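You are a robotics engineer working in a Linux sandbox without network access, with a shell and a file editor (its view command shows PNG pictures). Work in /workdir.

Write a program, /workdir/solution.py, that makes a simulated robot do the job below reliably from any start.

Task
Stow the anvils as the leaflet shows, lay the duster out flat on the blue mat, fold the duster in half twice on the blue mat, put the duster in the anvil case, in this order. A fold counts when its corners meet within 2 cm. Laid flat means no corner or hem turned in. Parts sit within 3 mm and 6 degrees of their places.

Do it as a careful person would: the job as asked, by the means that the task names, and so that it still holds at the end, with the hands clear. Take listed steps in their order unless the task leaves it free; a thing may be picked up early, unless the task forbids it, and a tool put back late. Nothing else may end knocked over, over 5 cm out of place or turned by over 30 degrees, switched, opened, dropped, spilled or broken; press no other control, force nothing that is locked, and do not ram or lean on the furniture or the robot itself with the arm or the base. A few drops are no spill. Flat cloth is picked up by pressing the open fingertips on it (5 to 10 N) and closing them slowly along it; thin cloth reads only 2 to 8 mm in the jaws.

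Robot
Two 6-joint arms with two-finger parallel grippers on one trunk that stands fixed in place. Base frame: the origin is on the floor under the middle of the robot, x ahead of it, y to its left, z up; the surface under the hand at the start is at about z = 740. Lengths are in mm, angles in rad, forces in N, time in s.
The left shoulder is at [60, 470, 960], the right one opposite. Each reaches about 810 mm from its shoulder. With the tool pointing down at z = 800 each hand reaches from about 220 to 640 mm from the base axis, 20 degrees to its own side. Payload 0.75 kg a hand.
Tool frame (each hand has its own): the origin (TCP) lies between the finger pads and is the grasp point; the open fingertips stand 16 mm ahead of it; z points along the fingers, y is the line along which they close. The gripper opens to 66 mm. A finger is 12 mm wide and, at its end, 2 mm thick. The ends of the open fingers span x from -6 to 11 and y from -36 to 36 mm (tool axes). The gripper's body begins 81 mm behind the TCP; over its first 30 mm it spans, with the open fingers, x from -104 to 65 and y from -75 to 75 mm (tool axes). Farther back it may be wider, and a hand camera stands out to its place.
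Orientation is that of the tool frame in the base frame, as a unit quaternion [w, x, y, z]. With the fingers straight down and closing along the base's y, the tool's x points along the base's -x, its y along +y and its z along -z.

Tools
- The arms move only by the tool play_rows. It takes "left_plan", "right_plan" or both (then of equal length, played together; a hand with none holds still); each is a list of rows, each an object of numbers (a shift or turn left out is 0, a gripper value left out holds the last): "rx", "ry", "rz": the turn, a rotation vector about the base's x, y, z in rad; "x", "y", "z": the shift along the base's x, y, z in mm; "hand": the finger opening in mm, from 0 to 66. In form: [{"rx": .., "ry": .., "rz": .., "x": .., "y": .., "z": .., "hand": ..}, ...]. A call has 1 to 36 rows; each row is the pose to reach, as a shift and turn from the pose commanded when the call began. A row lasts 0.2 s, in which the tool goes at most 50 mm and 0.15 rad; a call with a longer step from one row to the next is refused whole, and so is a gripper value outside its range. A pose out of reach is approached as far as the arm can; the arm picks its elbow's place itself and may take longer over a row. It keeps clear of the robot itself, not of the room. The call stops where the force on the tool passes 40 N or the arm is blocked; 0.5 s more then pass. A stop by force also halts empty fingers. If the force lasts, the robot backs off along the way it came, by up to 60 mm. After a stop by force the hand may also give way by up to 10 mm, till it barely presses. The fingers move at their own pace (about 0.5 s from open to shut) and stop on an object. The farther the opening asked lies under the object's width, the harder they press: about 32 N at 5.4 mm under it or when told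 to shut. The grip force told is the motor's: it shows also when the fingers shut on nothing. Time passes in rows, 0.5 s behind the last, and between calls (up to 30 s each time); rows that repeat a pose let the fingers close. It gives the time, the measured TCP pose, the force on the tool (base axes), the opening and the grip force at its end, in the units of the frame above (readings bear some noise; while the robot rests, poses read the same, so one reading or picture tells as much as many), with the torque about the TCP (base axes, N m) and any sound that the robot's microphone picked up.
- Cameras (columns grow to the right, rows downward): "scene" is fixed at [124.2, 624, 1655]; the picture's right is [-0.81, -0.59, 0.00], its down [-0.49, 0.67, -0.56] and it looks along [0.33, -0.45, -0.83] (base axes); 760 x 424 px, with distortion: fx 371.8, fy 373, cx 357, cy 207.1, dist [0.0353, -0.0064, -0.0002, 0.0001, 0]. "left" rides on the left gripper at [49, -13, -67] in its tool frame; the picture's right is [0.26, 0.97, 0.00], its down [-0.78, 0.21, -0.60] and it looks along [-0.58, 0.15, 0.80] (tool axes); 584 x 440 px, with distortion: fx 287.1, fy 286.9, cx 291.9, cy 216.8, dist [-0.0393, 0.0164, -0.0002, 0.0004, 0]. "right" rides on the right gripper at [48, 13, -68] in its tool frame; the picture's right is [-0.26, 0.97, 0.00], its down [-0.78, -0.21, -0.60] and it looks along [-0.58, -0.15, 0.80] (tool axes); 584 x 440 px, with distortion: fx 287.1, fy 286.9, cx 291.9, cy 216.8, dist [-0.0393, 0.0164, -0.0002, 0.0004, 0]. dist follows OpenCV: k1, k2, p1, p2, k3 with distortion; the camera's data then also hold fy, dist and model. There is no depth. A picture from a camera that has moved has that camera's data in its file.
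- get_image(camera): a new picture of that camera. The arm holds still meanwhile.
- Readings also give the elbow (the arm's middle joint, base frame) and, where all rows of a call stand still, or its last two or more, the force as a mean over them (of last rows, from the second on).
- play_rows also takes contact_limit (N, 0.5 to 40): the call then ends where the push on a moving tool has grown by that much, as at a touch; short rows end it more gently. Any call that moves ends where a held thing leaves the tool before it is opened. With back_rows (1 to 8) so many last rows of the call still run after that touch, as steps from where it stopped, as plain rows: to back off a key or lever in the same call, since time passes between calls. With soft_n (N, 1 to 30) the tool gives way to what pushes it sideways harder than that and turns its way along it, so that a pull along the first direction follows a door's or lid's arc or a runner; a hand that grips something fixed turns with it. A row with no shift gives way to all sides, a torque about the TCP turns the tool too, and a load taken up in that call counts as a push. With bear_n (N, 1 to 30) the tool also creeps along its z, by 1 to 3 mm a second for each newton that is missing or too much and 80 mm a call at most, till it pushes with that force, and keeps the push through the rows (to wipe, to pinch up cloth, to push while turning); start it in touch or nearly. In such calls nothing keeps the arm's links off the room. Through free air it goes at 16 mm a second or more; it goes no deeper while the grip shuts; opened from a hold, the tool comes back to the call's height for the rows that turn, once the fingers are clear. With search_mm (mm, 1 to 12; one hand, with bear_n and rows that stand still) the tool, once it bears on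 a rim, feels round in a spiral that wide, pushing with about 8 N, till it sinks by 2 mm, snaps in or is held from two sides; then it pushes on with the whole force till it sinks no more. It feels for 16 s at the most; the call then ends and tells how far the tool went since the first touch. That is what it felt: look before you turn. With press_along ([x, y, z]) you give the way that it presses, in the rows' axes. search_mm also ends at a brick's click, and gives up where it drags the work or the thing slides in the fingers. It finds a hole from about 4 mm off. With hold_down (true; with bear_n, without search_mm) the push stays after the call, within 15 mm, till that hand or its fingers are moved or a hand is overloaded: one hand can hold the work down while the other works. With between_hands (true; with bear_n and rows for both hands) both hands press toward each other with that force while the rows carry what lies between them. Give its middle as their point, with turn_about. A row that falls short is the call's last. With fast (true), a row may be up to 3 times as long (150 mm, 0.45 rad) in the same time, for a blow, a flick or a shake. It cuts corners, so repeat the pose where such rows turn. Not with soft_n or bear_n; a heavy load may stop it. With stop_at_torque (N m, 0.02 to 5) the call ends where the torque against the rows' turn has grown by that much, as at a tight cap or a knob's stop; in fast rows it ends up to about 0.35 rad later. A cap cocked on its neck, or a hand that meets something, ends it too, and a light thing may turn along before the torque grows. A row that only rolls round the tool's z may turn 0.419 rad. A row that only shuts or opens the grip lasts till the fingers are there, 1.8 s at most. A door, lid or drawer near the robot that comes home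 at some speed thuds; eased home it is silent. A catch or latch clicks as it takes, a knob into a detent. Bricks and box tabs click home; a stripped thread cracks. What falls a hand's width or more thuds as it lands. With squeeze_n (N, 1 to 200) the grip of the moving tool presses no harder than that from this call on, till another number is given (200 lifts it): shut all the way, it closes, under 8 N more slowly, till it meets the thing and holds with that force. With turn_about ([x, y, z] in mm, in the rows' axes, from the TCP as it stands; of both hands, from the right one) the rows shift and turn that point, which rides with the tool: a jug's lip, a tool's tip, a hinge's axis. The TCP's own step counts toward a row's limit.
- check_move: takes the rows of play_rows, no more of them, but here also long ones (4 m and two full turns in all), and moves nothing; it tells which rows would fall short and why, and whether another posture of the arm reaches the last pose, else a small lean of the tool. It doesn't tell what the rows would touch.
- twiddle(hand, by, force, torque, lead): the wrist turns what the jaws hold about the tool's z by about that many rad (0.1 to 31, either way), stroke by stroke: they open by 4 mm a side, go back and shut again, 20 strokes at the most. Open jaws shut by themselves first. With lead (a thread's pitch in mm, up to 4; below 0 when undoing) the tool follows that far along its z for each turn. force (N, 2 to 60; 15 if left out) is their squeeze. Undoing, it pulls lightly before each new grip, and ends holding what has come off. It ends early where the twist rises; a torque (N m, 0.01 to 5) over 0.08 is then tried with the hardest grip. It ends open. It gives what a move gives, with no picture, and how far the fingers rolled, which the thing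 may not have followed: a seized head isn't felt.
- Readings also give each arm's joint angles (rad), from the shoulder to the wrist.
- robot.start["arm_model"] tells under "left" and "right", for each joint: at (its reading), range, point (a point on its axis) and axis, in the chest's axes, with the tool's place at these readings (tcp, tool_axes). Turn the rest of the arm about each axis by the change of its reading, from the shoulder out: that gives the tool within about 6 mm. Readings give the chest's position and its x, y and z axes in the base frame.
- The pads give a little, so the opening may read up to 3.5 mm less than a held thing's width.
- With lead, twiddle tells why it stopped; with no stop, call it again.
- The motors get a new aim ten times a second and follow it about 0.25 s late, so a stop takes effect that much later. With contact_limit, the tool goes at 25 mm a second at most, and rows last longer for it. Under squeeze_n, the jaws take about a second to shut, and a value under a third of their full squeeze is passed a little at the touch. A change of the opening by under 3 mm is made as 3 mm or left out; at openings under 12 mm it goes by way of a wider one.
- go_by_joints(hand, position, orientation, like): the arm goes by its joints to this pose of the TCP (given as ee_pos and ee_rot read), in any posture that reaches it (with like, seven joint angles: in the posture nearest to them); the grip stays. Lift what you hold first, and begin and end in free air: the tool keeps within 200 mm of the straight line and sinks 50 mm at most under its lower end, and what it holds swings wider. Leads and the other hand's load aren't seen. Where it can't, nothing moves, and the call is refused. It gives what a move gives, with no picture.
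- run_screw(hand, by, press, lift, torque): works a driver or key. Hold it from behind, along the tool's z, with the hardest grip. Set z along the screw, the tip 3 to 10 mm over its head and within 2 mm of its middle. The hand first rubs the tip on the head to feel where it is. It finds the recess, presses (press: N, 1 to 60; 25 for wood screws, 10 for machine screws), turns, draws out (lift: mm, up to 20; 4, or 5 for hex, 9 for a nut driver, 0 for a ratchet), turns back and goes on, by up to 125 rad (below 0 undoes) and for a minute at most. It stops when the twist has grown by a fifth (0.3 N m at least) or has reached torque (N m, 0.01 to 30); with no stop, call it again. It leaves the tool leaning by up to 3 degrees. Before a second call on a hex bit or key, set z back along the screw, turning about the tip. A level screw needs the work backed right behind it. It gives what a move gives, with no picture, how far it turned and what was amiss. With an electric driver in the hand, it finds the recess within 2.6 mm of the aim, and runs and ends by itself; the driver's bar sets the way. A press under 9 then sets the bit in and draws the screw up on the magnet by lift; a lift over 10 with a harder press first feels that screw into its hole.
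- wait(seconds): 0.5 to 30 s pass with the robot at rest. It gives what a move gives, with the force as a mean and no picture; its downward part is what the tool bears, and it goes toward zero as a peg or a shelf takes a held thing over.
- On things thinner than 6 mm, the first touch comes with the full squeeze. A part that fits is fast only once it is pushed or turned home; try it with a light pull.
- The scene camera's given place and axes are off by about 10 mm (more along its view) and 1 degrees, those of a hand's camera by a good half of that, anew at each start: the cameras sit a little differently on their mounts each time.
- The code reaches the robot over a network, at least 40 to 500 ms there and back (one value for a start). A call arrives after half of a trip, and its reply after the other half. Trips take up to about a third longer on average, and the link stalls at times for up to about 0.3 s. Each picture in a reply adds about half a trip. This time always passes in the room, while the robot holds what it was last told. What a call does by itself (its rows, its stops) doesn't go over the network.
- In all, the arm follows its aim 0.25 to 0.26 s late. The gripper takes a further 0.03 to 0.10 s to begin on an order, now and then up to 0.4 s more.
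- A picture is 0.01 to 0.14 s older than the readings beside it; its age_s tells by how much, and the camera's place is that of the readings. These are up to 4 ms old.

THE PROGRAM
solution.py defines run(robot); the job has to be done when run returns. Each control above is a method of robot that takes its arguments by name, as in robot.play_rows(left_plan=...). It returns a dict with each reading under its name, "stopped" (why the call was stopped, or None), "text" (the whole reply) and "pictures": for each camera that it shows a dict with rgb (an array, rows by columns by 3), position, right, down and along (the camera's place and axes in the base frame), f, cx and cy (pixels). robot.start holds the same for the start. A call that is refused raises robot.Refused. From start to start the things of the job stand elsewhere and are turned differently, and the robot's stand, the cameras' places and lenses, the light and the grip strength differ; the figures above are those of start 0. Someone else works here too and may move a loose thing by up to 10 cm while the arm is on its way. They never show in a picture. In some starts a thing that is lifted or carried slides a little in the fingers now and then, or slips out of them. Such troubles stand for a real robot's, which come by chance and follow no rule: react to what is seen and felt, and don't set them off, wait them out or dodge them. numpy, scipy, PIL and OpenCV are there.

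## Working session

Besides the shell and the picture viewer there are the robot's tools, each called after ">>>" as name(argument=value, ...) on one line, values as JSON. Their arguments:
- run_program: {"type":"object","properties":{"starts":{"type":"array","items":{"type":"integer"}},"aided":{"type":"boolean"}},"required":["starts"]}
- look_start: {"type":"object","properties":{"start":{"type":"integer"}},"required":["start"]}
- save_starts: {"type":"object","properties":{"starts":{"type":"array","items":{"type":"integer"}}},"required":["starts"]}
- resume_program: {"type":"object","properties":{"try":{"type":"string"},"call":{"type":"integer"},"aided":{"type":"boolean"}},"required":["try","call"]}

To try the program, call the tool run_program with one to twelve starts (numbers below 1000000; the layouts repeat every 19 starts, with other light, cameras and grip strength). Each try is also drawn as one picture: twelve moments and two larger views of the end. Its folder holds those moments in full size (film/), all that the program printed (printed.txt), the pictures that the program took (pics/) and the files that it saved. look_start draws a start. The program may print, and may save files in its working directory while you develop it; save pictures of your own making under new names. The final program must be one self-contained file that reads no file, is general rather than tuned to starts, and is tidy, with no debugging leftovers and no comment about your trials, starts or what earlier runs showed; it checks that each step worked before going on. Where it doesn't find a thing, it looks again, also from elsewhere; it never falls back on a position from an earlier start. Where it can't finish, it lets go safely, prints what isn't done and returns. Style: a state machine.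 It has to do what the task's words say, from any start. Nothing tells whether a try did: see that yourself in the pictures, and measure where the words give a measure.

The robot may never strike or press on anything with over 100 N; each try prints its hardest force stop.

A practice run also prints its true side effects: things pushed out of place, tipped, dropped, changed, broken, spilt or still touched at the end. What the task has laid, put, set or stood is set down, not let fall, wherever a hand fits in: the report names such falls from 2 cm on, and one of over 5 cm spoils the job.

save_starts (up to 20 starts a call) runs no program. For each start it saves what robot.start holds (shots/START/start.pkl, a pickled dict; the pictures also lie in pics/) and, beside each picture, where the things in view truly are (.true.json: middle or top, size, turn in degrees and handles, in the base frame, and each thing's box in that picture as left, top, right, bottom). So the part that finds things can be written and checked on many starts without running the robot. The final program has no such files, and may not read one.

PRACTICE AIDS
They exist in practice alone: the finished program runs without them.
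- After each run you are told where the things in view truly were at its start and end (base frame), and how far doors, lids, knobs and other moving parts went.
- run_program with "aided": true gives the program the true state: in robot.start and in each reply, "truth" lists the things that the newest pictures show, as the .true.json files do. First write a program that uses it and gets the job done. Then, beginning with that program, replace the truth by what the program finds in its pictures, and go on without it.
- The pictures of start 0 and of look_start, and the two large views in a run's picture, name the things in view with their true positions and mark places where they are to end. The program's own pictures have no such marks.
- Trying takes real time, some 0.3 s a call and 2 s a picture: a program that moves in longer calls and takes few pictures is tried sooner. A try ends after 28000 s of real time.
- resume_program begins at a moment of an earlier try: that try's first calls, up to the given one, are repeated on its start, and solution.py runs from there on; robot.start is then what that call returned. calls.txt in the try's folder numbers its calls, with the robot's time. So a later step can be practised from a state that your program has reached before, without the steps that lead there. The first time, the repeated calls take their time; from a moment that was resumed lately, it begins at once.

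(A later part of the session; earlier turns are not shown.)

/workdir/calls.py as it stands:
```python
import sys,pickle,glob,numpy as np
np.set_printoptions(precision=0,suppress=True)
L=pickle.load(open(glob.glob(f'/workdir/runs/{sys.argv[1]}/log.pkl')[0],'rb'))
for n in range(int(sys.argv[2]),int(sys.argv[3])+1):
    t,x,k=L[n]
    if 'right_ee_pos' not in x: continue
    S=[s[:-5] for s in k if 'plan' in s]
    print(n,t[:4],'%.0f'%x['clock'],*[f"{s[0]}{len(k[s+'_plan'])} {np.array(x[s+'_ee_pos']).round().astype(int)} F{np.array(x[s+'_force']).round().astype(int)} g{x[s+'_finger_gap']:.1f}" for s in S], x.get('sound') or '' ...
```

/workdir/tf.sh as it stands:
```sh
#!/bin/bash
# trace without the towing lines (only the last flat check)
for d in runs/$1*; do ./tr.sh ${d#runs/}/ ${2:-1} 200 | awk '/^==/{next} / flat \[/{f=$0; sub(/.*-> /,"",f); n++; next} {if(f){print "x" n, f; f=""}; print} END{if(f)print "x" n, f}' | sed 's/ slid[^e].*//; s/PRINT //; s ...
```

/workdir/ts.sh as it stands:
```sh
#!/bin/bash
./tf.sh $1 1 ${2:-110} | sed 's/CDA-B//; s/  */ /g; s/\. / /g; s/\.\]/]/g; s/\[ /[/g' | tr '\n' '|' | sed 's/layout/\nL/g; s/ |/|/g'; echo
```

>>> run_program(starts=[152,153,154,156,157,158,161,163,165,166,167,169], aided=true)

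```text
start 152: the program ran to its end; ended at 361 s after 178 calls; force stops 0; side effects: none; picture: runs/072_start152/film.png
truly, at the start (base frame, mm): flat anvil middle [344.0, 333.0, 760.0], turned -102.0 degrees; vee anvil middle [315.0, 491.0, 763.0], turned 25.0 degrees; ball anvil middle [454.0, 552.0, 765.0], turned -93.0 degrees; spot anvil middle [284.0, 243.0, 767.0], turned -85.0 degrees; duster middle [484.0, -240.0, 741.0], its own corners [[300.0, -336.0, 741.0], [569.0, -420.0, 742.0], [658.0, -151.0, 743.0], [390.0, -67.0, 743.0]], 100% lying open; blue mat top [485.0, 25.0, 742.0], turned -90.0 degrees; anvil case top [488.0, 345.0, 748.0], turned -90.0 degrees; anvil case middle [525.0, 345.0, 760.0], turned -90.0 degrees
truly, at the end (base frame, mm): flat anvil middle [344.0, 333.0, 760.0], turned -102.0 degrees; vee anvil middle [315.0, 491.0, 763.0], turned 25.0 degrees; ball anvil middle [454.0, 552.0, 765.0], turned -93.0 degrees; spot anvil middle [284.0, 243.0, 767.0], turned -85.0 degrees; duster middle [483.0, 329.0, 753.0], its own corners [[545.0, 263.0, 763.0], [540.0, 257.0, 749.0], [541.0, 257.0, 750.0], [533.0, 258.0, 753.0]], 27% lying open; blue mat top [485.0, 25.0, 742.0], turned -90.0 degrees; anvil case top [488.0, 345.0, 748.0], turned -90.0 degrees; anvil case middle [525.0, 345.0, 760.0], turned -90.0 degrees

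start 153: the program ran to its end; ended at 163 s after 90 calls; force stops 0; side effects: none; picture: runs/072_start153/film.png
truly, at the start (base frame, mm): flat anvil middle [389.0, 484.0, 760.0], turned -168.0 degrees; vee anvil middle [293.0, 381.0, 763.0], turned -87.0 degrees; ball anvil middle [297.0, 320.0, 765.0], turned -93.0 degrees; spot anvil middle [302.0, 257.0, 767.0], turned 33.0 degrees; duster middle [490.0, -375.0, 734.0], its own corners [[356.0, -469.0, 668.0], [636.0, -471.0, 688.0], [619.0, -232.0, 741.0], [338.0, -255.0, 741.0]], 86% lying open; blue mat top [485.0, -25.0, 742.0], turned -90.0 degrees; anvil case top [488.0, 295.0, 748.0], turned -90.0 degrees; anvil case middle [525.0, 295.0, 760.0], turned -90.0 degrees
truly, at the end (base frame, mm): flat anvil middle [624.0, 370.0, 776.0], turned -168.0 degrees; vee anvil middle [625.0, 316.0, 779.0], turned -94.0 degrees; ball anvil middle [625.0, 267.0, 781.0], turned -97.0 degrees; spot anvil middle [624.0, 219.0, 783.0], turned 72.0 degrees; duster middle [490.0, -375.0, 734.0], its own corners [[356.0, -469.0, 668.0], [636.0, -471.0, 688.0], [619.0, -232.0, 741.0], [338.0, -255.0, 741.0]], 86% lying open; blue mat top [485.0, -25.0, 742.0], turned -90.0 degrees; anvil case middle [525.0, 295.0, 760.0], turned -90.0 degrees

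start 154: the program ran to its end; ended at 356 s after 204 calls; force stops 0; side effects: none; picture: runs/072_start154/film.png
truly, at the start (base frame, mm): flat anvil middle [375.0, 476.0, 760.0], turned 47.0 degrees; vee anvil middle [310.0, 388.0, 763.0], turned 111.0 degrees; ball anvil middle [336.0, 327.0, 765.0], turned -101.0 degrees; spot anvil middle [309.0, 252.0, 767.0], turned 49.0 degrees; duster middle [557.0, -354.0, 739.0], its own corners [[395.0, -478.0, 727.0], [673.0, -474.0, 687.0], [713.0, -237.0, 741.0], [434.0, -202.0, 743.0]], 98% lying open; blue mat top [485.0, -25.0, 742.0], turned -90.0 degrees; anvil case top [488.0, 295.0, 748.0], turned -90.0 degrees; anvil case middle [525.0, 295.0, 760.0], turned -90.0 degrees
truly, at the end (base frame, mm): flat anvil middle [375.0, 476.0, 760.0], turned 47.0 degrees; vee anvil middle [310.0, 388.0, 763.0], turned 111.0 degrees; ball anvil middle [336.0, 327.0, 765.0], turned -101.0 degrees; spot anvil middle [309.0, 252.0, 767.0], turned 49.0 degrees; duster middle [488.0, 277.0, 753.0], its own corners [[553.0, 218.0, 766.0], [545.0, 210.0, 749.0], [547.0, 208.0, 751.0], [544.0, 207.0, 760.0]], 26% lying open; blue mat top [485.0, -25.0, 742.0], turned -90.0 degrees; anvil case top [488.0, 295.0, 748.0], turned -90.0 degrees; anvil case middle [525.0, 295.0, 760.0], turned -90.0 degrees

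start 156: the program ran to its end; ended at 365 s after 193 calls; force stops 0; side effects: none; picture: runs/072_start156/film.png
truly, at the start (base frame, mm): flat anvil middle [435.0, 460.0, 760.0], turned 37.0 degrees; vee anvil middle [289.0, 445.0, 763.0], turned -110.0 degrees; ball anvil middle [347.0, 379.0, 765.0], turned 53.0 degrees; spot anvil middle [327.0, 255.0, 767.0], turned 136.0 degrees; duster middle [494.0, -366.0, 736.0], its own corners [[322.0, -475.0, 722.0], [598.0, -470.0, 666.0], [658.0, -262.0, 741.0], [382.0, -207.0, 744.0]], 92% lying open; blue mat top [485.0, -25.0, 742.0], turned -90.0 degrees; anvil case top [488.0, 295.0, 748.0], turned -90.0 degrees; anvil case middle [525.0, 295.0, 760.0], turned -90.0 degrees; brass test panel middle [697.0, 630.0, 810.0], turned -90.0 degrees; end cap middle [560.0, 680.0, 749.0], turned 90.0 degrees
truly, at the end (base frame, mm): flat anvil middle [435.0, 460.0, 760.0], turned 37.0 degrees; vee anvil middle [289.0, 445.0, 763.0], turned -110.0 degrees; ball anvil middle [347.0, 379.0, 765.0], turned 53.0 degrees; spot anvil middle [327.0, 255.0, 767.0], turned 136.0 degrees; duster middle [485.0, 278.0, 753.0], its own corners [[541.0, 211.0, 764.0], [540.0, 206.0, 749.0], [542.0, 204.0, 751.0], [536.0, 203.0, 757.0]], 26% lying open; blue mat top [485.0, -25.0, 742.0], turned -90.0 degrees; anvil case top [488.0, 295.0, 748.0], turned -90.0 degrees; anvil case middle [525.0, 295.0, 760.0], turned -90.0 degrees

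start 157: the program ran to its end; ended at 346 s after 151 calls; force stops 0; side effects: none; picture: runs/072_start157/film.png
truly, at the start (base frame, mm): flat anvil middle [332.0, 170.0, 760.0], turned -62.0 degrees; vee anvil middle [402.0, 379.0, 763.0], turned 86.0 degrees; ball anvil middle [464.0, 398.0, 765.0], turned 91.0 degrees; spot anvil middle [292.0, 108.0, 767.0], turned -96.0 degrees; duster middle [427.0, -396.0, 741.0], its own corners [[284.0, -545.0, 741.0], [565.0, -540.0, 742.0], [565.0, -256.0, 743.0], [284.0, -261.0, 743.0]], 100% lying open; blue mat top [485.0, -125.0, 742.0], turned -90.0 degrees; anvil case top [488.0, 195.0, 748.0], turned -90.0 degrees; anvil case middle [525.0, 195.0, 760.0], turned -90.0 degrees
truly, at the end (base frame, mm): flat anvil middle [332.0, 170.0, 760.0], turned -62.0 degrees; vee anvil middle [402.0, 379.0, 763.0], turned 86.0 degrees; ball anvil middle [464.0, 398.0, 765.0], turned 91.0 degrees; spot anvil middle [292.0, 108.0, 767.0], turned -96.0 degrees; duster middle [490.0, 186.0, 753.0], its own corners [[541.0, 119.0, 756.0], [555.0, 137.0, 749.0], [559.0, 119.0, 749.0], [567.0, 130.0, 750.0]], 29% lying open; blue mat top [485.0, -125.0, 742.0], turned -90.0 degrees; anvil case top [488.0, 195.0, 748.0], turned -90.0 degrees; anvil case middle [525.0, 195.0, 760.0], turned -90.0 degrees

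start 158: the program ran to its end; ended at 318 s after 169 calls; force stops 0; side effects: none; picture: runs/072_start158/film.png
truly, at the start (base frame, mm): flat anvil middle [343.0, 164.0, 760.0], turned -93.0 degrees; vee anvil middle [349.0, 400.0, 763.0], turned 170.0 degrees; ball anvil middle [328.0, 241.0, 765.0], turned -102.0 degrees; spot anvil middle [299.0, 110.0, 767.0], turned -85.0 degrees; duster middle [524.0, -404.0, 741.0], its own corners [[336.0, -491.0, 741.0], [600.0, -587.0, 734.0], [703.0, -324.0, 741.0], [439.0, -226.0, 743.0]], 100% lying open; blue mat top [485.0, -125.0, 742.0], turned -90.0 degrees; anvil case top [488.0, 195.0, 748.0], turned -90.0 degrees; anvil case middle [525.0, 195.0, 760.0], turned -90.0 degrees
truly, at the end (base frame, mm): flat anvil middle [343.0, 164.0, 760.0], turned -93.0 degrees; vee anvil middle [349.0, 400.0, 763.0], turned 170.0 degrees; ball anvil middle [328.0, 241.0, 765.0], turned -102.0 degrees; spot anvil middle [299.0, 110.0, 767.0], turned -85.0 degrees; duster middle [483.0, 179.0, 753.0], its own corners [[560.0, 135.0, 758.0], [544.0, 120.0, 749.0], [564.0, 123.0, 749.0], [549.0, 108.0, 756.0]], 28% lying open; blue mat top [485.0, -125.0, 742.0], turned -90.0 degrees; anvil case top [488.0, 195.0, 748.0], turned -90.0 degrees; anvil case middle [525.0, 195.0, 760.0], turned -90.0 degrees

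start 161: the program ran to its end; ended at 152 s after 72 calls; force stops 0; side effects: none; picture: runs/072_start161/film.png
truly, at the start (base frame, mm): flat anvil middle [342.0, 278.0, 760.0], turned -99.0 degrees; vee anvil middle [309.0, 383.0, 763.0], turned 5.0 degrees; ball anvil middle [470.0, 454.0, 765.0], turned 21.0 degrees; spot anvil middle [347.0, 214.0, 767.0], turned -99.0 degrees; duster middle [445.0, -344.0, 740.0], its own corners [[287.0, -476.0, 734.0], [566.0, -481.0, 705.0], [598.0, -221.0, 744.0], [317.0, -195.0, 743.0]], 100% lying open; blue mat top [485.0, -25.0, 742.0], turned -90.0 degrees; anvil case top [488.0, 295.0, 748.0], turned -90.0 degrees; anvil case middle [525.0, 295.0, 760.0], turned -90.0 degrees
truly, at the end (base frame, mm): flat anvil middle [625.0, 371.0, 776.0], turned -70.0 degrees; vee anvil middle [625.0, 317.0, 779.0], turned 84.0 degrees; ball anvil middle [470.0, 454.0, 765.0], turned 21.0 degrees; spot anvil middle [347.0, 214.0, 767.0], turned -99.0 degrees; duster middle [445.0, -344.0, 740.0], its own corners [[287.0, -476.0, 734.0], [566.0, -481.0, 705.0], [598.0, -221.0, 744.0], [317.0, -195.0, 743.0]], 100% lying open; blue mat top [485.0, -25.0, 742.0], turned -90.0 degrees; anvil case top [488.0, 295.0, 748.0], turned -90.0 degrees; anvil case middle [525.0, 295.0, 760.0], turned -90.0 degrees

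start 163: the program ran to its end; ended at 347 s after 192 calls; force stops 0; side effects: none; picture: runs/072_start163/film.png
truly, at the start (base frame, mm): flat anvil middle [415.0, 562.0, 760.0], turned 56.0 degrees; vee anvil middle [343.0, 468.0, 763.0], turned -107.0 degrees; ball anvil middle [346.0, 268.0, 765.0], turned 86.0 degrees; spot anvil middle [280.0, 283.0, 767.0], turned 21.0 degrees; duster middle [439.0, -310.0, 738.0], its own corners [[270.0, -426.0, 729.0], [547.0, -423.0, 675.0], [602.0, -202.0, 741.0], [325.0, -152.0, 743.0]], 96% lying open; blue mat top [485.0, 25.0, 742.0], turned -90.0 degrees; anvil case top [488.0, 345.0, 748.0], turned -90.0 degrees; anvil case middle [525.0, 345.0, 760.0], turned -90.0 degrees
truly, at the end (base frame, mm): flat anvil middle [415.0, 562.0, 760.0], turned 56.0 degrees; vee anvil middle [343.0, 468.0, 763.0], turned -107.0 degrees; ball anvil middle [346.0, 268.0, 765.0], turned 86.0 degrees; duster middle [479.0, 325.0, 753.0], its own corners [[546.0, 266.0, 767.0], [529.0, 250.0, 749.0], [534.0, 251.0, 750.0], [529.0, 250.0, 751.0]], 27% lying open; blue mat top [485.0, 25.0, 742.0], turned -90.0 degrees; anvil case top [488.0, 345.0, 748.0], turned -90.0 degrees; anvil case middle [525.0, 345.0, 760.0], turned -90.0 degrees

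start 165: the program ran to its end; ended at 378 s after 188 calls; force stops 0; side effects: none; picture: runs/072_start165/film.png
truly, at the start (base frame, mm): flat anvil middle [312.0, 223.0, 760.0], turned -93.0 degrees; vee anvil middle [311.0, 330.0, 763.0], turned 54.0 degrees; ball anvil middle [324.0, 406.0, 765.0], turned -50.0 degrees; spot anvil middle [292.0, 152.0, 767.0], turned -79.0 degrees; duster middle [540.0, -428.0, 734.0], its own corners [[354.0, -520.0, 733.0], [618.0, -519.0, 637.0], [718.0, -352.0, 741.0], [452.0, -257.0, 745.0]], 88% lying open; blue mat top [485.0, -75.0, 742.0], turned -90.0 degrees; anvil case top [488.0, 245.0, 748.0], turned -90.0 degrees; anvil case middle [525.0, 245.0, 760.0], turned -90.0 degrees
truly, at the end (base frame, mm): flat anvil middle [312.0, 223.0, 760.0], turned -93.0 degrees; vee anvil middle [311.0, 330.0, 763.0], turned 54.0 degrees; ball anvil middle [324.0, 406.0, 765.0], turned -50.0 degrees; spot anvil middle [292.0, 152.0, 767.0], turned -79.0 degrees; duster middle [487.0, 225.0, 753.0], its own corners [[560.0, 174.0, 758.0], [542.0, 160.0, 749.0], [544.0, 159.0, 751.0], [535.0, 157.0, 767.0]], 27% lying open; blue mat top [485.0, -75.0, 742.0], turned -90.0 degrees; anvil case top [488.0, 245.0, 748.0], turned -90.0 degrees; anvil case middle [525.0, 245.0, 760.0], turned -90.0 degrees

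start 166: the program ran to its end; ended at 329 s after 163 calls; force stops 0; side effects: none; picture: runs/072_start166/film.png
truly, at the start (base frame, mm): flat anvil middle [290.0, 165.0, 760.0], turned -98.0 degrees; vee anvil middle [392.0, 418.0, 763.0], turned 86.0 degrees; ball anvil middle [300.0, 245.0, 765.0], turned -101.0 degrees; spot anvil middle [346.0, 164.0, 767.0], turned -105.0 degrees; duster middle [553.0, -424.0, 740.0], its own corners [[365.0, -511.0, 741.0], [629.0, -587.0, 703.0], [732.0, -344.0, 741.0], [468.0, -247.0, 743.0]], 100% lying open; blue mat top [485.0, -125.0, 742.0], turned -90.0 degrees; anvil case top [488.0, 195.0, 748.0], turned -90.0 degrees; anvil case middle [525.0, 195.0, 760.0], turned -90.0 degrees
truly, at the end (base frame, mm): flat anvil middle [290.0, 165.0, 760.0], turned -98.0 degrees; vee anvil middle [392.0, 418.0, 763.0], turned 86.0 degrees; ball anvil middle [300.0, 245.0, 765.0], turned -101.0 degrees; spot anvil middle [346.0, 164.0, 767.0], turned -105.0 degrees; duster middle [490.0, 187.0, 754.0], its own corners [[565.0, 156.0, 761.0], [559.0, 129.0, 749.0], [578.0, 149.0, 749.0], [571.0, 144.0, 761.0]], 28% lying open; blue mat top [485.0, -125.0, 742.0], turned -90.0 degrees; anvil case top [488.0, 195.0, 748.0], turned -90.0 degrees; anvil case middle [525.0, 195.0, 760.0], turned -90.0 degrees

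start 167: the program ran to its end; ended at 144 s after 88 calls; force stops 0; side effects: none; picture: runs/072_start167/film.png
truly, at the start (base frame, mm): flat anvil middle [382.0, 478.0, 760.0], turned -124.0 degrees; vee anvil middle [306.0, 382.0, 763.0], turned -98.0 degrees; ball anvil middle [312.0, 297.0, 765.0], turned -10.0 degrees; spot anvil middle [345.0, 242.0, 767.0], turned -94.0 degrees; duster middle [437.0, -294.0, 741.0], its own corners [[254.0, -390.0, 741.0], [523.0, -475.0, 741.0], [613.0, -206.0, 743.0], [344.0, -121.0, 743.0]], 100% lying open; blue mat top [485.0, -25.0, 742.0], turned -90.0 degrees; anvil case top [488.0, 295.0, 748.0], turned -90.0 degrees; anvil case middle [525.0, 295.0, 760.0], turned -90.0 degrees
truly, at the end (base frame, mm): flat anvil middle [625.0, 370.0, 776.0], turned -124.0 degrees; vee anvil middle [624.0, 317.0, 779.0], turned -90.0 degrees; ball anvil middle [625.0, 267.0, 781.0], turned 20.0 degrees; spot anvil middle [641.0, 214.0, 793.0], turned -101.0 degrees; duster middle [437.0, -294.0, 741.0], its own corners [[254.0, -390.0, 741.0], [523.0, -475.0, 741.0], [613.0, -206.0, 743.0], [344.0, -121.0, 743.0]], 100% lying open; blue mat top [485.0, -25.0, 742.0], turned -90.0 degrees; anvil case middle [525.0, 295.0, 760.0], turned -90.0 degrees

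start 169: the program ran to its end; ended at 46 s after 29 calls; force stops 0; side effects: none; picture: runs/072_start169/film.png
truly, at the start (base frame, mm): flat anvil middle [307.0, 267.0, 760.0], turned -108.0 degrees; vee anvil middle [317.0, 395.0, 763.0], turned 34.0 degrees; ball anvil middle [460.0, 499.0, 765.0], turned -53.0 degrees; spot anvil middle [298.0, 194.0, 767.0], turned 86.0 degrees; duster middle [494.0, -379.0, 733.0], its own corners [[318.0, -471.0, 713.0], [590.0, -468.0, 644.0], [664.0, -286.0, 741.0], [390.0, -219.0, 744.0]], 86% lying open; blue mat top [485.0, -25.0, 742.0], turned -90.0 degrees; anvil case top [488.0, 295.0, 748.0], turned -90.0 degrees; anvil case middle [525.0, 295.0, 760.0], turned -90.0 degrees
truly, at the end (base frame, mm): flat anvil middle [307.0, 267.0, 760.0], turned -108.0 degrees; vee anvil middle [317.0, 395.0, 763.0], turned 34.0 degrees; ball anvil middle [460.0, 499.0, 765.0], turned -53.0 degrees; spot anvil middle [298.0, 194.0, 767.0], turned 86.0 degrees; duster middle [494.0, -379.0, 733.0], its own corners [[318.0, -471.0, 713.0], [590.0, -468.0, 644.0], [664.0, -286.0, 741.0], [390.0, -219.0, 744.0]], 86% lying open; blue mat top [485.0, -25.0, 742.0], turned -90.0 degrees; anvil case top [488.0, 295.0, 748.0], turned -90.0 degrees; anvil case middle [525.0, 295.0, 760.0], turned -90.0 degrees
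```

```bash
cd /workdir; ./ts.sh 072 | sed 's/|x[0-9].*first /|first /; s/| \[[0-9]*\] CLOSE {[^}]*}//g' | cut -c1-800; grep -h CLOSE runs/072*/*.txt | sort | uniq -c | sort -rn | head -0
```

```text
L 0|first 38.7 D-A [9 2] C-B [21 -23]| freed [19 -25 10] [22 -16 18] [-8 -23 23] MAX 33|132 second 18.4 [525 60] 1 [14 -29 5] [22 -22 6] [22 -30 12] t18 MAX 39| over [-6 -7]| pinched 8.2/31 [14 -29] [23 -20] [19 -27]| hangs 8.2/32 [4 -2] [-4 2] [3 -5]| pinched 8.2/31 [3 0] [-5 -1] [5 -8]| laid [3 0 1] [-5 -1 4] [5 -8 13] MAX 16| len [142,144,140]|l [49 -14] 18@-90 -> freed [2 0 1] [-7 -1 5] [5 -6 14] MAX 16|173 stowed 19.6 [491 327] -8 [1 0 1] [-7 -1 4] [5 -6 14] t26 MAX 16|
L 1 anv=1| [25] held flat change [0.6 -0.1 -0.8] err [-0.1 0.3 1.3] lean 3 0| [41] held vee change [-2.9 1 5 ] err [4.2 2.1 -4.9] lean 1 1| [77] held spot change [-1 1 5.3] err [3.7 -0.8 -4.7] lean 2 0|82 case turn_to_duster|
L 2|first 38.5 D-A [3 4] C-B [3 -4]| freed [2 -4 2] [1 1 19] [-9 -1 20] MAX 22|156 second 18.4 [519 -7] 0 [2 -5 2] [11 -3 9] [-0 -6 5] t24 MAX 15| over [5 2]| pinched 8.2/26 [4 -3] [7 1] [-3 -4]| hangs 8.3/26 [4 1] [1 4] [3 -6]| pinched 8.2/26 [2 1] [-1 1] [5 -8]| laid [2 1 2] [-1 1 12] [5 -8 15] MAX 18| len [138,142,139]|l [45 -17] 18@-90 -> freed [2 2 2] [-1 2 12] [5 -8 19] MAX 21|199 stowed 19.1 [484 275] -8 [2 2 2] [-1 3 11] [8 -8 17] t35 MAX 20|
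L 4 tuck=8|first 38.7 D-A [4 4] C-B [3 -6]| freed [2 -6 2] [2 -4 13] [-12 -5 18] MAX 22|146 second 18.4 [519 -7] 1 [2 -8 2] [8 -7 5] [7 -6 7] t23 MAX 12| over [2 -2]| pinched 8.8/32 [6 -5] [9 -1] [7 -1]| hangs 9.0/32 [4 1] [2 4] [1 2]| pinched 9.0/33 [3 1] [-3 2] [-3 -3]| laid [3 1 2] [-3 3 8] [-1 -5 15] MAX 16| len [142,144,139]|l [41 -18] 18@-90 -> freed [2 1 2] [-4 1 10] [0 -5 15] MAX 16|188 stowed 19.2 [488 274] -12 [2 2 2] [-4 3 8] [1 -5 15] t28 MAX 16|
L 5|first 40.5 D-A [11 -33] C-B [16 -3]| freed [15 -3 2] [6 -7 3] [22 23 1] MAX 34|103 second 20.0 [516 -63] 5 [11 -2 1] [3 -8 2] [14 21 2] t29 MAX 31| over [-0 -6]| pinched 2.7/33 [17 -2] [3 -11] [11 19]| hangs 2.7/33 [10 15] [11 -2] [-12 16]| pinched 2.7/33 [6 16] [13 -0] [-16 11]| laid [6 17 0] [13 2 0] [-15 12 9] MAX 31| len [143,143,141]|l [51 -7] 18@-80 -> freed [4 17 0] [13 4 0] [-17 10 9] MAX 32|146 stowed 20.9 [498 184] 2 [4 18 0] [12 7 1] [-14 18 7] t33 MAX 29|
L 6 tuck=8|first 38.5 D-A [0 0] C-B [0 -16]| freed [1 -17 0] [18 2 5] [-1 10 21] MAX 34|121 second 19.1 [530 -73] -5 [1 -17 0] [18 4 7] [3 11 20] t36 MAX 34| over [2 9]| pinched 8.6/25 [1 -17] [16 4] [-11 3]| hangs 3.2/11 [15 -10] [5 13] [-6 -12]| pinched 3.0/25 [19 -6] [6 11] [9 -24]| laid [19 -5 0] [6 11 7] [9 -23 19] MAX 36| len [147,144,151]|l [50 -19] 18@-82 -> freed [19 -3 0] [4 12 7] [12 -21 19] MAX 36|164 stowed 20.8 [491 172] 2 [20 -3 0] [5 12 7] [16 -15 9] t35 MAX 29|
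L 9 anv=1| [41] held vee change [-4.5 1.5 6.2] err [6.4 1.2 -5.8] lean 7 0| [46] Hitch in insert_anvil: stopped in row 3 (left hand): the held thing left the tool; the commanded pose is|46 let_go find_anvil| [70] Stopped: the vee anvil is nowhere to be seen Not done: stowing the vee anvil,stowing the ball anvil,stow|70 let_go find_anvil|
L 11 tuck=8|first 38.6 D-A [3 3] C-B [1 -5]| freed [-2 -5 0] [10 -3 2] [-12 -6 18] MAX 27|149 second 18.6 [526 58] 0 [-3 -6 1] [9 -3 2] [3 -8 10] t25 MAX 13| over [3 -2]| pinched 10.8/20 [1 -4] [7 1] [-1 -4]| hangs 10.5/19 [3 -2] [0 3] [4 -8]| pinched 10.1/18 [4 -3] [-1 -2] [13 -20]| laid [4 -2 1] [-1 -1 4] [13 -19 18] MAX 29| len [136,137,140]|l [50 -13] 18@-93 -> freed [4 -0 1] [0 0 4] [15 -15 22] MAX 31|189 stowed 19.1 [483 324] -8 [5 -1 1] [0 0 2] [17 -16 18] t30 MAX 29|
L 13|first 38.8 D-A [3 6] C-B [2 -2]| freed [-0 -3 2] [-2 12 18] [-13 9 18] MAX 24|141 second 18.5 [521 -31] 0 [-1 -3 1] [0 5 16] [-6 3 18] t22 MAX 19| over [5 -0]| pinched 8.6/24 [3 -2] [2 9] [-12 -3]| hangs 7.6/22 [3 1] [-9 5] [-2 -18]| pinched 7.4/21 [2 -0] [-8 0] [12 -30]| laid [2 -0 2] [-8 0 18] [13 -29 17] MAX 36| len [141,144,150]|l [34 -26] 18@-89 -> freed [3 -0 2] [-8 -4 22] [17 -22 16] MAX 32|183 stowed 20.3 [491 226] -6 [2 1 2] [-7 3 18] [18 -14 9] t28 MAX 32|
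L 14|first 38.4 D-A [-2 2] C-B [-3 -13]| freed [-4 -13 0] [-2 0 16] [-16 5 18] MAX 28|115 second 18.8 [522 -65] 1 [-4 -13 0] [5 0 11] [-7 4 6] t28 MAX 19| over [-0 1]| pinched 3.4/7 [-6 -17] [-1 -6] [-17 -3]| hangs 3.4/6 [11 -21] [6 -9] [-6 -18]| pinched 3.8/7 [17 -18] [10 -12] [2 -25]| laid [17 -19 0] [10 -13 12] [2 -25 13] MAX 28| len [143,138,140]|l [56 10] 18@-71 -> freed [18 -20 0] [11 -11 13] [5 -24 15] MAX 29|158 stowed 20.2 [492 183] 12 [19 -20 0] [12 -15 12] [6 -27 12] t28 MAX 30|
L 15 anv=1| [25] held flat change [0 0.1 -1.2] err [-0.2 -0 1.6] lean 3 0| [41] held vee change [-1 0.4 -0.8] err [0.4 0.3 -0.4] lean 4 0| [57] held ball change [-0.8 0.3 -0.6] err [0.7 0.1 -0.4] lean 3 0| [73] held spot change [-3.8 1.9 8.1] err [5.9 -0.3 -8.1] lean 3 0|78 case find_anvil|
L 17 tuck=8|first fold,the second fol|28 let_go check_flat|
```

```bash
cd /workdir && ./tr.sh 072_start169/ 1 200; python show.py 0.7 4 072_start153:41,77 072_start161:41,45,46 072_start167:73,78 072_start169:1:29; cat src/27_anvil.py | sed -n 1,400p | grep -n "def matched" -B32 -A42
```

```text
== runs/072_start169/
layout 17 tuck=8
9 flat [378 335] 61.7 [498 -343] -11 t1 
 [16] PRINT Hitch in lift_corner: a corner of the duster is hidden
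16 let_go check_flat
16 flat [378 336] 61.2 [500 -341] -11 t1 
 [20] PRINT Hitch in lift_corner: a corner of the duster is hidden
20 let_go check_flat
20 flat [378 336] 61.2 [500 -341] -11 t1 
 [24] PRINT Hitch in lift_corner: a corner of the duster is hidden
24 let_go check_flat
24 flat [378 336] 61.4 [500 -341] -11 t1 
 [28] PRINT Hitch in lift_corner: a corner of the duster is hidden
 [28] PRINT Stopped: a corner of the duster is hidden Not done: laying the duster flat,the first fold,the second fold,putting the duster in the case.
28 let_go check_flat
74-    def agrees_with(self, other):
75-        along, _, up = (self.axes * other.axes).sum(axis=0)
76-        same_groove = abs(along) > 0.98 or self.lean > 0.1
77-        return length(self.middle - other.middle) < 9 and up > 0.96 and same_groove
78-
79-    def edges(self, view):
80-        """Pixels on the visible edges, and their doubled headings as weighted complex numbers."""
81-        eye = (view.place - self.place) @ self.axes
82-        away = [
83-            abs(eye[2] - np.clip(eye[2], part[0, 2], part[-1, 2])) + 1e-4 * length(eye - part[1])
84-            for part in self.shape.parts
85-        ]
86-        # Polished sides mirror the surface: upright they hardly show, lying they look slimmer.
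87-        polished, lying = not self.shape.dark, 0.5 < self.lean < 2.5
88-        axes = self.axes * [1, 0.88 if polished and lying else 1, 1]
89-        hulls, lines = [], []
90-        for index in np.argsort(away):
91-            pixels = view.project(self.shape.parts[index] @ axes.T + self.place)
92-            hull = cv2.convexHull(np.float32(pixels))[:, 0] @ [1, 1j]
93-            sides = np.roll(hull, -1) - hull + 1e-9
94-            counts = np.ceil(16 * abs(sides) / abs(sides).sum()).astype(int)
95-            steps = np.repeat(sides / counts, counts)
96-            points = hull[0] + np.cumsum(steps) - steps / 2
97-            for corners, ways in hulls:
98-                outside = ((points[:, None] - corners) / ways).imag.min(axis=1) < -0.6
99-                points, steps = points[outside], steps[outside]
100-            hulls.append((hull, sides / abs(sides)))
101-            faint = polished and not lying and index < 2
102-            lines.append((points, (0.3 if faint else 1.0) * steps**2 / abs(steps)))
103-        points, ways = map(np.concatenate, zip(*lines))
104-        return np.c_[points.real, points.imag], ways / abs(ways).sum()
105-
106:    def matched(self, view, reach, step, held=False):
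107-        """This anvil shifted by at most reach to where its edges best meet the picture's."""
108-        pixels, ways = self.edges(view)
109-        scale = view.focal[0] / max((self.middle - view.place) @ view.axes[:, 2], 30.0)
110-        span = np.arange(-reach, reach + step / 2, step) * scale
111-        shifts = np.reshape(np.meshgrid(span, span), (2, -1)).T
112-        grain = sample(view.grain(step * scale), shifts[:, None] + pixels)
113-        scores = grain.reshape(len(shifts), -1) @ np.float32([ways.real, ways.imag]).T.ravel()
114-        shift = shifts[scores.argmax()]
115-        if held:
116-            move = view.axes[:, :2] @ shift / scale
117-        else:
118-            move = view.ground(view.project(self.middle) + shift, self.middle[2]) - self.middle
119-        inside = shift + 0.7 * pixels + 0.3 * pixels.mean(axis=0)
120-        shine = np.percentile(sample(view.light, inside[None]), 75)
121-        wrong = np.clip((shine - 0.42 if self.shape.dark else 0.4 - shine) / 0.2, 0, 1)
122-        return Anvil(self.name, self.place + move, self.axes, scores.max() * (1 - 0.6 * wrong))
123-
124-    def refined(self, view):
125-        """This resting anvil with its turn and its place fitted closely."""
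126-        anvil = self
127-        axles = [UP] * bool(0.1 < self.lean < 3) + [None] * (self.name == "vee")
128-        for turns, reach, step in ((np.arange(-30, 31, 10), 6, 1.0), (np.arange(-6, 7, 3), 2, 0.5)):
129-            for axle in axles:
130-                swings = np.outer(turns * DEG, anvil.axes[:, 2] if axle is None else axle)
131-                anvil = best(anvil.changed(0, swing).matched(view, reach, step) for swing in swings)
132-        return anvil.matched(view, 3, 0.4)
133-
134-
135-def seek(view, names, spots, fallen):
136-    """The anvils of these names that a view shows near spots on the surfaces, by name."""
137-    found = []
138-    for name in names:
139-        spins = np.arange(0, np.pi, np.pi / 4) if name == "vee" else [0.0]
140-        poses = [(0.0, 0.0)]
141-        if name in fallen:
142-            leans = SHAPES[name].resting_lean, np.pi / 2
143-            poses += [(lean, yaw) for lean in leans for yaw in np.arange(0, 360, 24) * DEG]
144-            poses += [(np.pi, 0.0)] * (name in ("flat", "vee"))
145-        tries = (Anvil.resting(name, at, *pose, spin) for at in spots for pose in poses for spin in spins)
146-        rough = sorted((anvil.matched(view, 16, 1.6) for anvil in tries), key=lambda a: -a.score)
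147-        found += [anvil.refined(view) for anvil in rough[: 6 + len(poses) // 3]]
148-    chosen = {}
```

View /workdir/tmp/a.png

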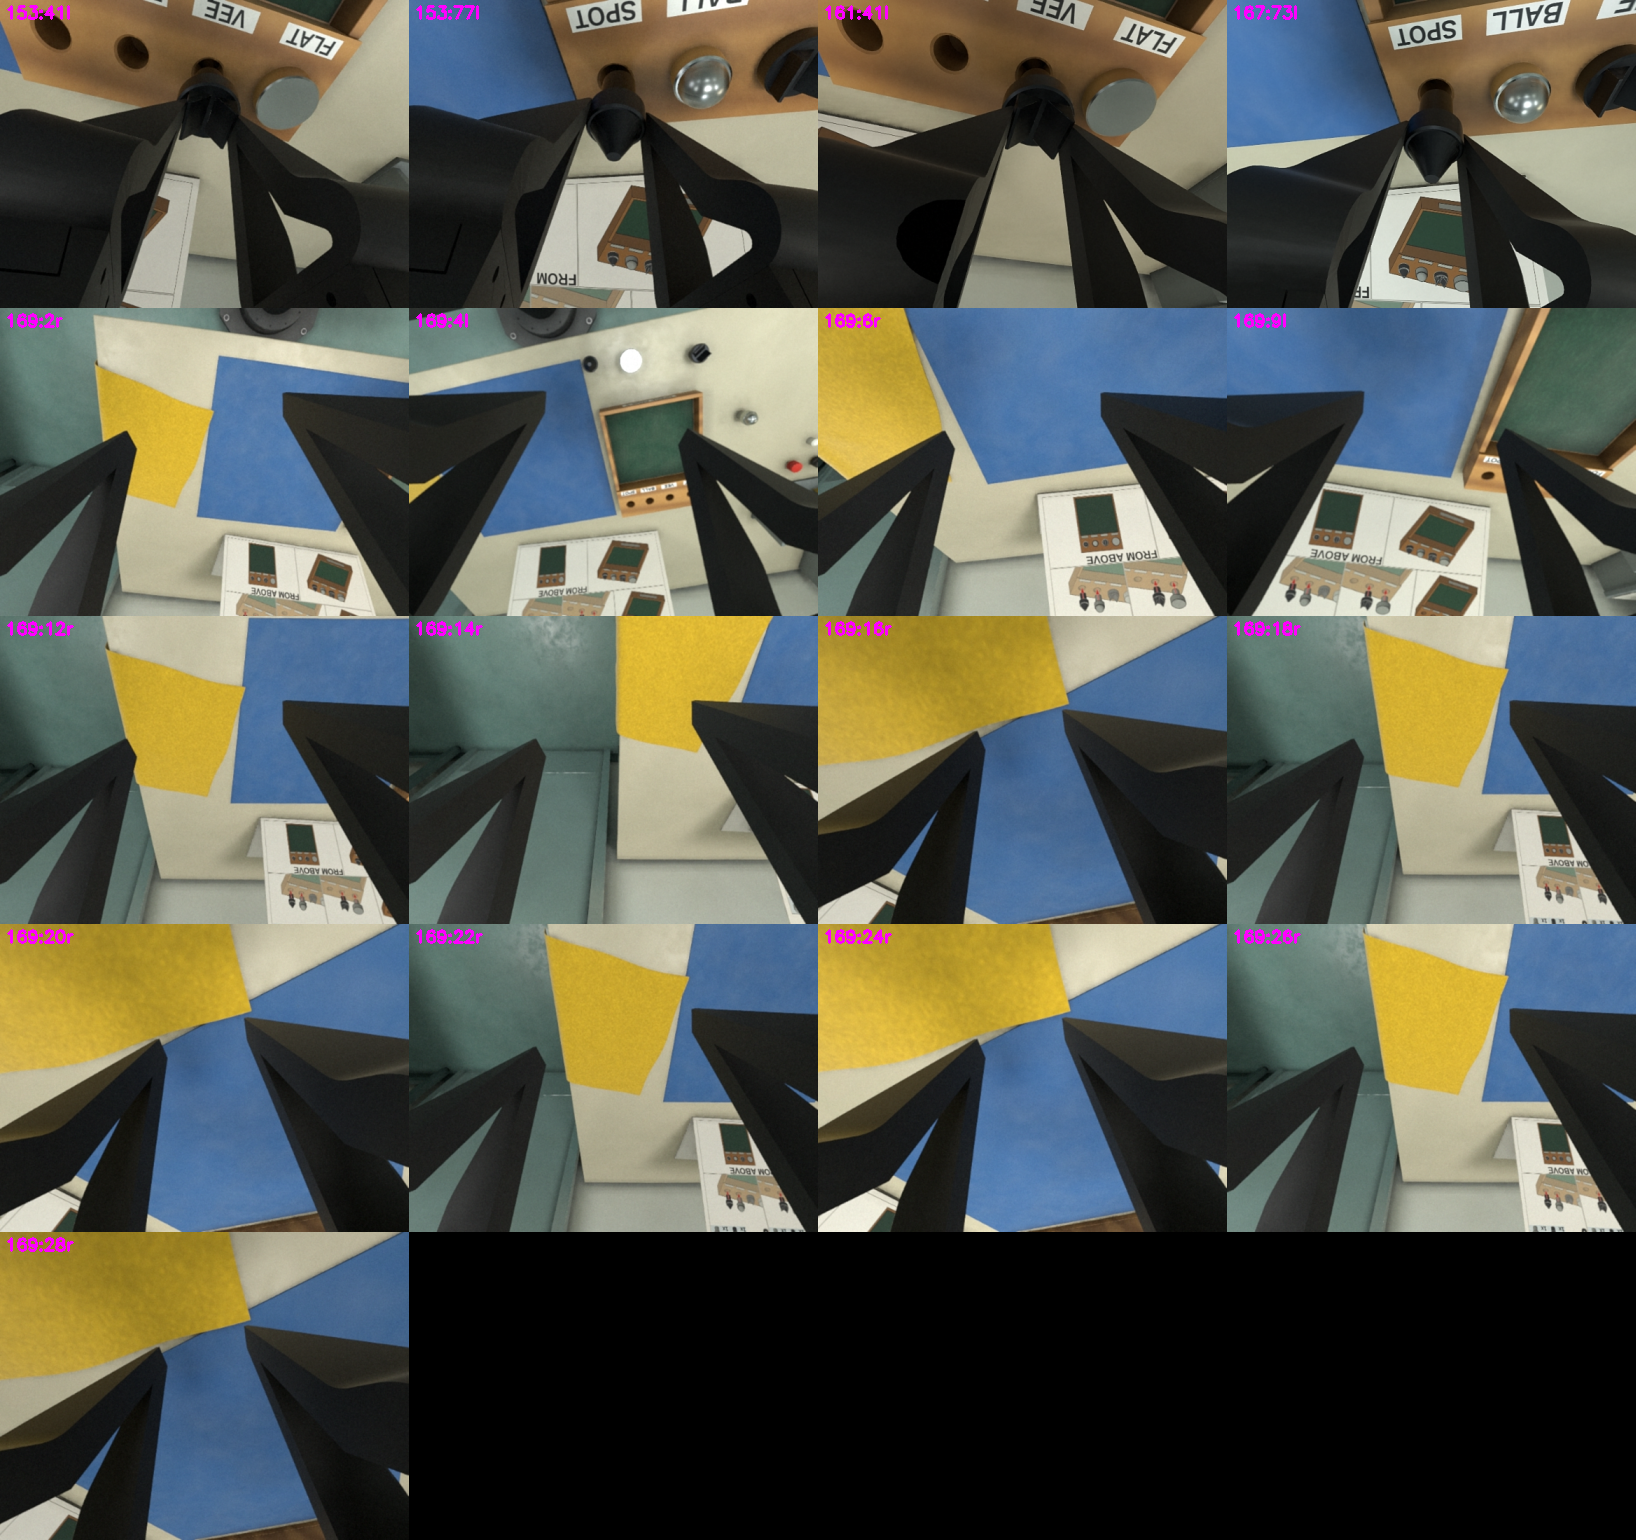

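```bash
cd /workdir && ls runs/036*/ | head -20; ls runs/036* -d | head -20; for f in $(ls runs/036*/*.py 2>/dev/null | head -1); do grep -n "def insert_anvil" -A28 $f; grep -n "def look_at_held" -A18 $f; done; ls tmp | head -60 | tr '\n' ' '; cat src/25_outline.py | sed -n '/^class Outline/,$p'
```

```text
runs/036_start0/:
calls.txt
extra.pkl
film
film.png
log.pkl
pics
printed.txt
solution.py
trace.txt

runs/036_start13/:
calls.txt
extra.pkl
film
film.png
log.pkl
pics
printed.txt
solution.py
runs/036_start0
runs/036_start13
runs/036_start3
runs/036_start5
runs/036_start7
runs/036_start8
1369:    def insert_anvil(self):
1370-        arm, rig, name = self.arm, self.rig, self.loose[0]
1371-        posture = tool_axes(*self.posture_at_hole(name))
1372-
1373-        def over_hole(height):
1374-            axes = turn(np.cross(posture @ self.held.axes[:, 2], UP)) @ posture
1375-            return {arm: (self.seat(name).place + UP * height - axes @ self.held.place, axes)}
1376-
1377-        def height():
1378-            return self.held.carried(ORIGIN, arm.pose()).place[2] - BLOCK_TOP
1379-
1380-        self.lift()
1381-        rig.line(over_hole(self.CARRY_HEIGHT - BLOCK_TOP), step=25)
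1382-        rig.line(over_hole(SHANK + 13), step=10)
1383-        self.look_at_held()
1384-        rig.line(over_hole(SHANK + 5), step=4)
1385-        rig.line(over_hole(SHANK - 9), step=3)
1386-        if height() > SHANK - 4.5:
1387-            with suppress(Hitch):  # the search always ends with a stop
1388-                rig.play({arm: [arm.goal] * 3}, bear_n=5, search_mm=5, press_along=[0, 0, -1])
1389-            arm.lose_aim()
1390-            if height() > SHANK - 4.5:
1391-                raise Hitch(f"the {name} anvil doesn't enter its hole")
1392-        rig.line(over_hole(0.0), step=4)
1393-        self.release(10)
1394-        self.loose.remove(name)
1395-        return self.check_anvil if self.loose else self.check_case
1396-
1397-    def check_anvil(self):
1176:    def look_at_held(self):
1177-        """The held anvil as it sits in the fingers now, which may have let it slide."""
1178-        view = self.rig.look(self.arm)
1179-        anvil = expected = self.held.carried(ORIGIN, view.tool)
1180-        ray, axle = unit(anvil.middle - view.place), view.tool[1][:, 1]
1181-        for depths, pitches, reach, step in (
1182-            (np.arange(-6, 11, 2), np.arange(-16, 17, 4), 9, 0.9),
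1183-            (np.arange(-2, 2.1, 1), np.arange(-3, 3.1, 1.5), 2, 0.3),
1184-        ):
1185-            tries = (anvil.changed(ray * by, axle * pitch * DEG) for by in depths for pitch in pitches)
1186-            anvil = max(
1187-                (each.matched(view, reach, step, held=True) for each in tries),
1188-                key=lambda each: each.score - 0.25 * length(each.axes[:, 2] - expected.axes[:, 2]),
1189-            )
1190-        if anvil.score > 0.14:
1191-            self.held = anvil.carried(view.tool, ORIGIN)
1192-
1193-    # Planning.
1194-
a.png b.png bear.pkl col.py e.py ev.sh f.py f1.py fing.py g.py g1.py lag.py lay.py m1.py m2.py m3.py m4.py o1 o2 o_051_start12_second.pkl o_051_start14_second.pkl o_051_start16_second.pkl o_051_start22_second.pkl o_051_start24_second.pkl o_051_start25_second.pkl o_051_start31_second.pkl o_051_start33_second.pkl o_051_start35_second.pkl o_051_start3_second.pkl o_051_start5_second.pkl o_051_start6_second.pkl o_052_start10_first.pkl o_052_start15_first.pkl o_052_start17_first.pkl o_052_start18_first.pkl o_052_start1_first.pkl o_052_start20_first.pkl o_052_start36_first.pkl o_052_start39_first.pkl o_052_start4_first.pkl o_052_start58_first.pkl o_052_start7_first.pkl o_052_start8_first.pkl o_053_start0_first.pkl o_053_start10_first.pkl o_053_start11_first.pkl o_053_start12_first.pkl o_053_start13_first.pkl o_053_start16_first.pkl o_053_start2_first.pkl o_053_start3_first.pkl o_053_start4_first.pkl o_053_start6_first.pkl o_053_start7_first.pkl o_053_start9_first.pkl o_054_start10_first.pkl o_054_start13_first.pkl o_054_start16_first.pkl o_054_start22_first.pkl o_054_start26_first.pkl class Outline:
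    """The duster's outline on a level surface, pieced together from views on a 1 mm grid."""

    def __init__(self, mat, z):
        spans = np.arange(BENCH_FRONT - 6, 290), np.arange(BENCH_RIGHT, 480), [z]
        self.grid = to_base(mat, np.dstack(np.meshgrid(*spans)))
        self.cloth = np.zeros(self.grid.shape[:2], bool)
        self.range = np.full(self.cloth.shape, np.inf)
        self.points, self.hidden, self.area = np.zeros((0, 3)), np.zeros(0, bool), 0.0

    def add(self, view):
        """Take from a view the cells that no view has shown from about as near."""
        pixels = view.project(self.grid)
        distance = length(self.grid - view.place)
        fresh = view.shows(pixels) & (distance < 0.7 * self.range)
        yellow = sample(ndimage.binary_opening(view.has(YELLOW)).astype(np.float32), pixels)
        self.cloth[fresh], self.range[fresh] = yellow[fresh] > 0.5, distance[fresh]
        mask = cv2.morphologyEx(self.cloth.astype(np.uint8), cv2.MORPH_CLOSE, np.ones((3, 3)))
        loops = cv2.findContours(mask, cv2.RETR_EXTERNAL, cv2.CHAIN_APPROX_NONE)[0]
        if loops:
            loop = max(loops, key=cv2.contourArea)
            cells = loop[:, 0, 1], loop[:, 0, 0]
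            self.points, self.area = self.grid[cells], cv2.contourArea(loop)
            self.ranges = ndimage.minimum_filter(self.range, 5)[cells]
            self.hidden = ndimage.maximum_filter(np.isinf(self.range), 5)[cells]
        return self

    def middle(self):
        return (self.points.min(axis=0) + self.points.max(axis=0)) / 2

    def yaw(self):
        return wrap(cv2.minAreaRect(np.float32(self.points[:, :2]))[2] * DEG, np.pi / 2)

    def fits(self, long, short):
        """Whether the outline is about a rectangle with these sides."""
        sides = sorted(cv2.minAreaRect(np.float32(self.points[:, :2]))[1])
        return np.allclose(sides, (short, long), atol=40) and 0.82 < self.area / (long * short) < 1.18

    def depth(self, point):
        """How far a point lies inside the outline."""
        return cv2.pointPolygonTest(np.float32(self.points[::3, :2]), point[:2].tolist(), True)

    def corner(self, way):
        """The corner that lies farthest along a way, with what the picture's blur takes off it."""
        out = self.points @ way
        tip = out > out.max() - 1.5
        if self.hidden[tip].any():
            raise Hitch("a corner of the duster is hidden")
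        return self.points[tip].mean(axis=0) + way * (1.0 + self.ranges[tip].mean() / 250)

    def corners(self):
        """The far left, near left, near right and far right corner."""
        angles = self.yaw() + np.arange(45, 360, 90) * DEG
        return np.array([self.corner(toward(angle)) for angle in angles])

    def edge(self, point, way):
        """Where the line through a point leaves the outline along a way."""
        offsets = self.points[~self.hidden] - point
        on_line = abs(offsets @ np.cross(way, UP)) < 8
        if not on_line.any():
            raise Hitch("an edge of the duster is hidden")
        return point + way * (offsets[on_line] @ way).max()
```

```bash
cd /workdir && grep -h "held " runs/03[3-6]*/*.txt | cut -c1-130 | sort -u | head -40; python calls.py 072_start161 38 48 | cut -c1-220; python calls.py 072_start167 72 80 | cut -c1-220
```

```text
  [23] PRINT Hitch in insert_anvil: stopped in row 9 (left hand): the held thing left the tool; the commanded pose is now the meas
  [23] play_rows stopped in row 5 (left hand): the held thing left the tool; the commanded pose is now the measured one
  [23] play_rows stopped in row 9 (left hand): the held thing left the tool; the commanded pose is now the measured one
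  [244] PRINT Hitch in fold_once: stopped in row 17 (left hand): the held thing left the tool; the commanded pose is now the measu
  [244] play_rows stopped in row 17 (left hand): the held thing left the tool; the commanded pose is now the measured one
  [25] held flat  change [ 1.   0.1 -1.8] err [-0.6 -0.4  1.2] lean 3 0
  [29] held flat  change [ 0.8 -2.  -1.5] err [-0.   0.1  0.5] lean 3 0
  [32] play_rows stopped in row 7 (left hand): the held thing left the tool; the commanded pose is now the measured one
  [35] held flat  change [ 0.4  2.5 -0.2] err [ 1.5  1.9 -0.4] lean 91 90
  [36] play_rows stopped in row 4 (left hand): the held thing left the tool; the commanded pose is now the measured one
  [38] PRINT Hitch in insert_anvil: stopped in row 5 (left hand): the held thing left the tool; the commanded pose is now the meas
  [38] play_rows stopped in row 5 (left hand): the held thing left the tool; the commanded pose is now the measured one
  [45] held vee  change [ 0.1 -1.5 -0.8] err [ 0.4 -0.9 -0. ] lean 0 3
  [47] held vee  change [-5.   1.1  6. ] err [ 4.8  0.6 -4.5] lean 3 0
  [63] held ball  change [-1.5  0.2  0.1] err [ 0.3 -0.5  0.4] lean 3 0
  [71] play_rows stopped in row 3 (left hand): it sank and bears again, or is held from two sides; the commanded pose is now the m
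  [73] held spot  change [0.1 0.8 2.4] err [ 2.5 -0.9 -1.5] lean 2 1
  [77] PRINT Hitch in insert_anvil: stopped in row 1 (left hand): the held thing left the tool; the commanded pose is now the meas
  [77] play_rows stopped in row 1 (left hand): the held thing left the tool; the commanded pose is now the measured one
  [86] held spot  change [-1.9  1.1  5.8] err [ 4.5 -1.4 -5.9] lean 3 1
38 play 58 l3 [309 380 807] F[-1  0 -9] g22.4 
39 play 62 l21 [627 317 845] F[-17   4  -2] g22.4 
40 play 64 l3 [627 317 843] F[ 4 -1  1] g22.4 
42 play 66 l4 [624 316 841] F[-20   6  -3] g22.4 
43 play 68 l7 [625 316 832] F[3 0 9] g22.4 
44 play 70 l6 [629 317 831] F[-6  2 17] g22.4 
45 play 71 l2 [629 324 819] F[2 1 7] g33.2 
46 play 72 l7 [625 317 845] F[16 -4  0] g32.5 
47 play 74 l5 [632 315 914] F[25 -6  3] g32.5 
48 play 76 l7 [529 323 948] F[16 -6  1] g65.9 
72 play 121 l3 [624 217 835] F[-1  0  2] g27.0 
74 play 123 l4 [619 217 834] F[20 -8 -6] g27.0 
75 play 125 l7 [619 216 825] F[ 6 -2  6] g27.0 
76 play 127 l6 [623 215 824] F[-1  0 14] g26.7 
77 play 129 l2 [623 215 824] F[-3  2 -1] g36.9 
78 play 131 l7 [618 217 875] F[ 2 -1 -6] g36.9 
80 play 134 l8 [582 379 872] F[16 -3 -3] g65.7 
```

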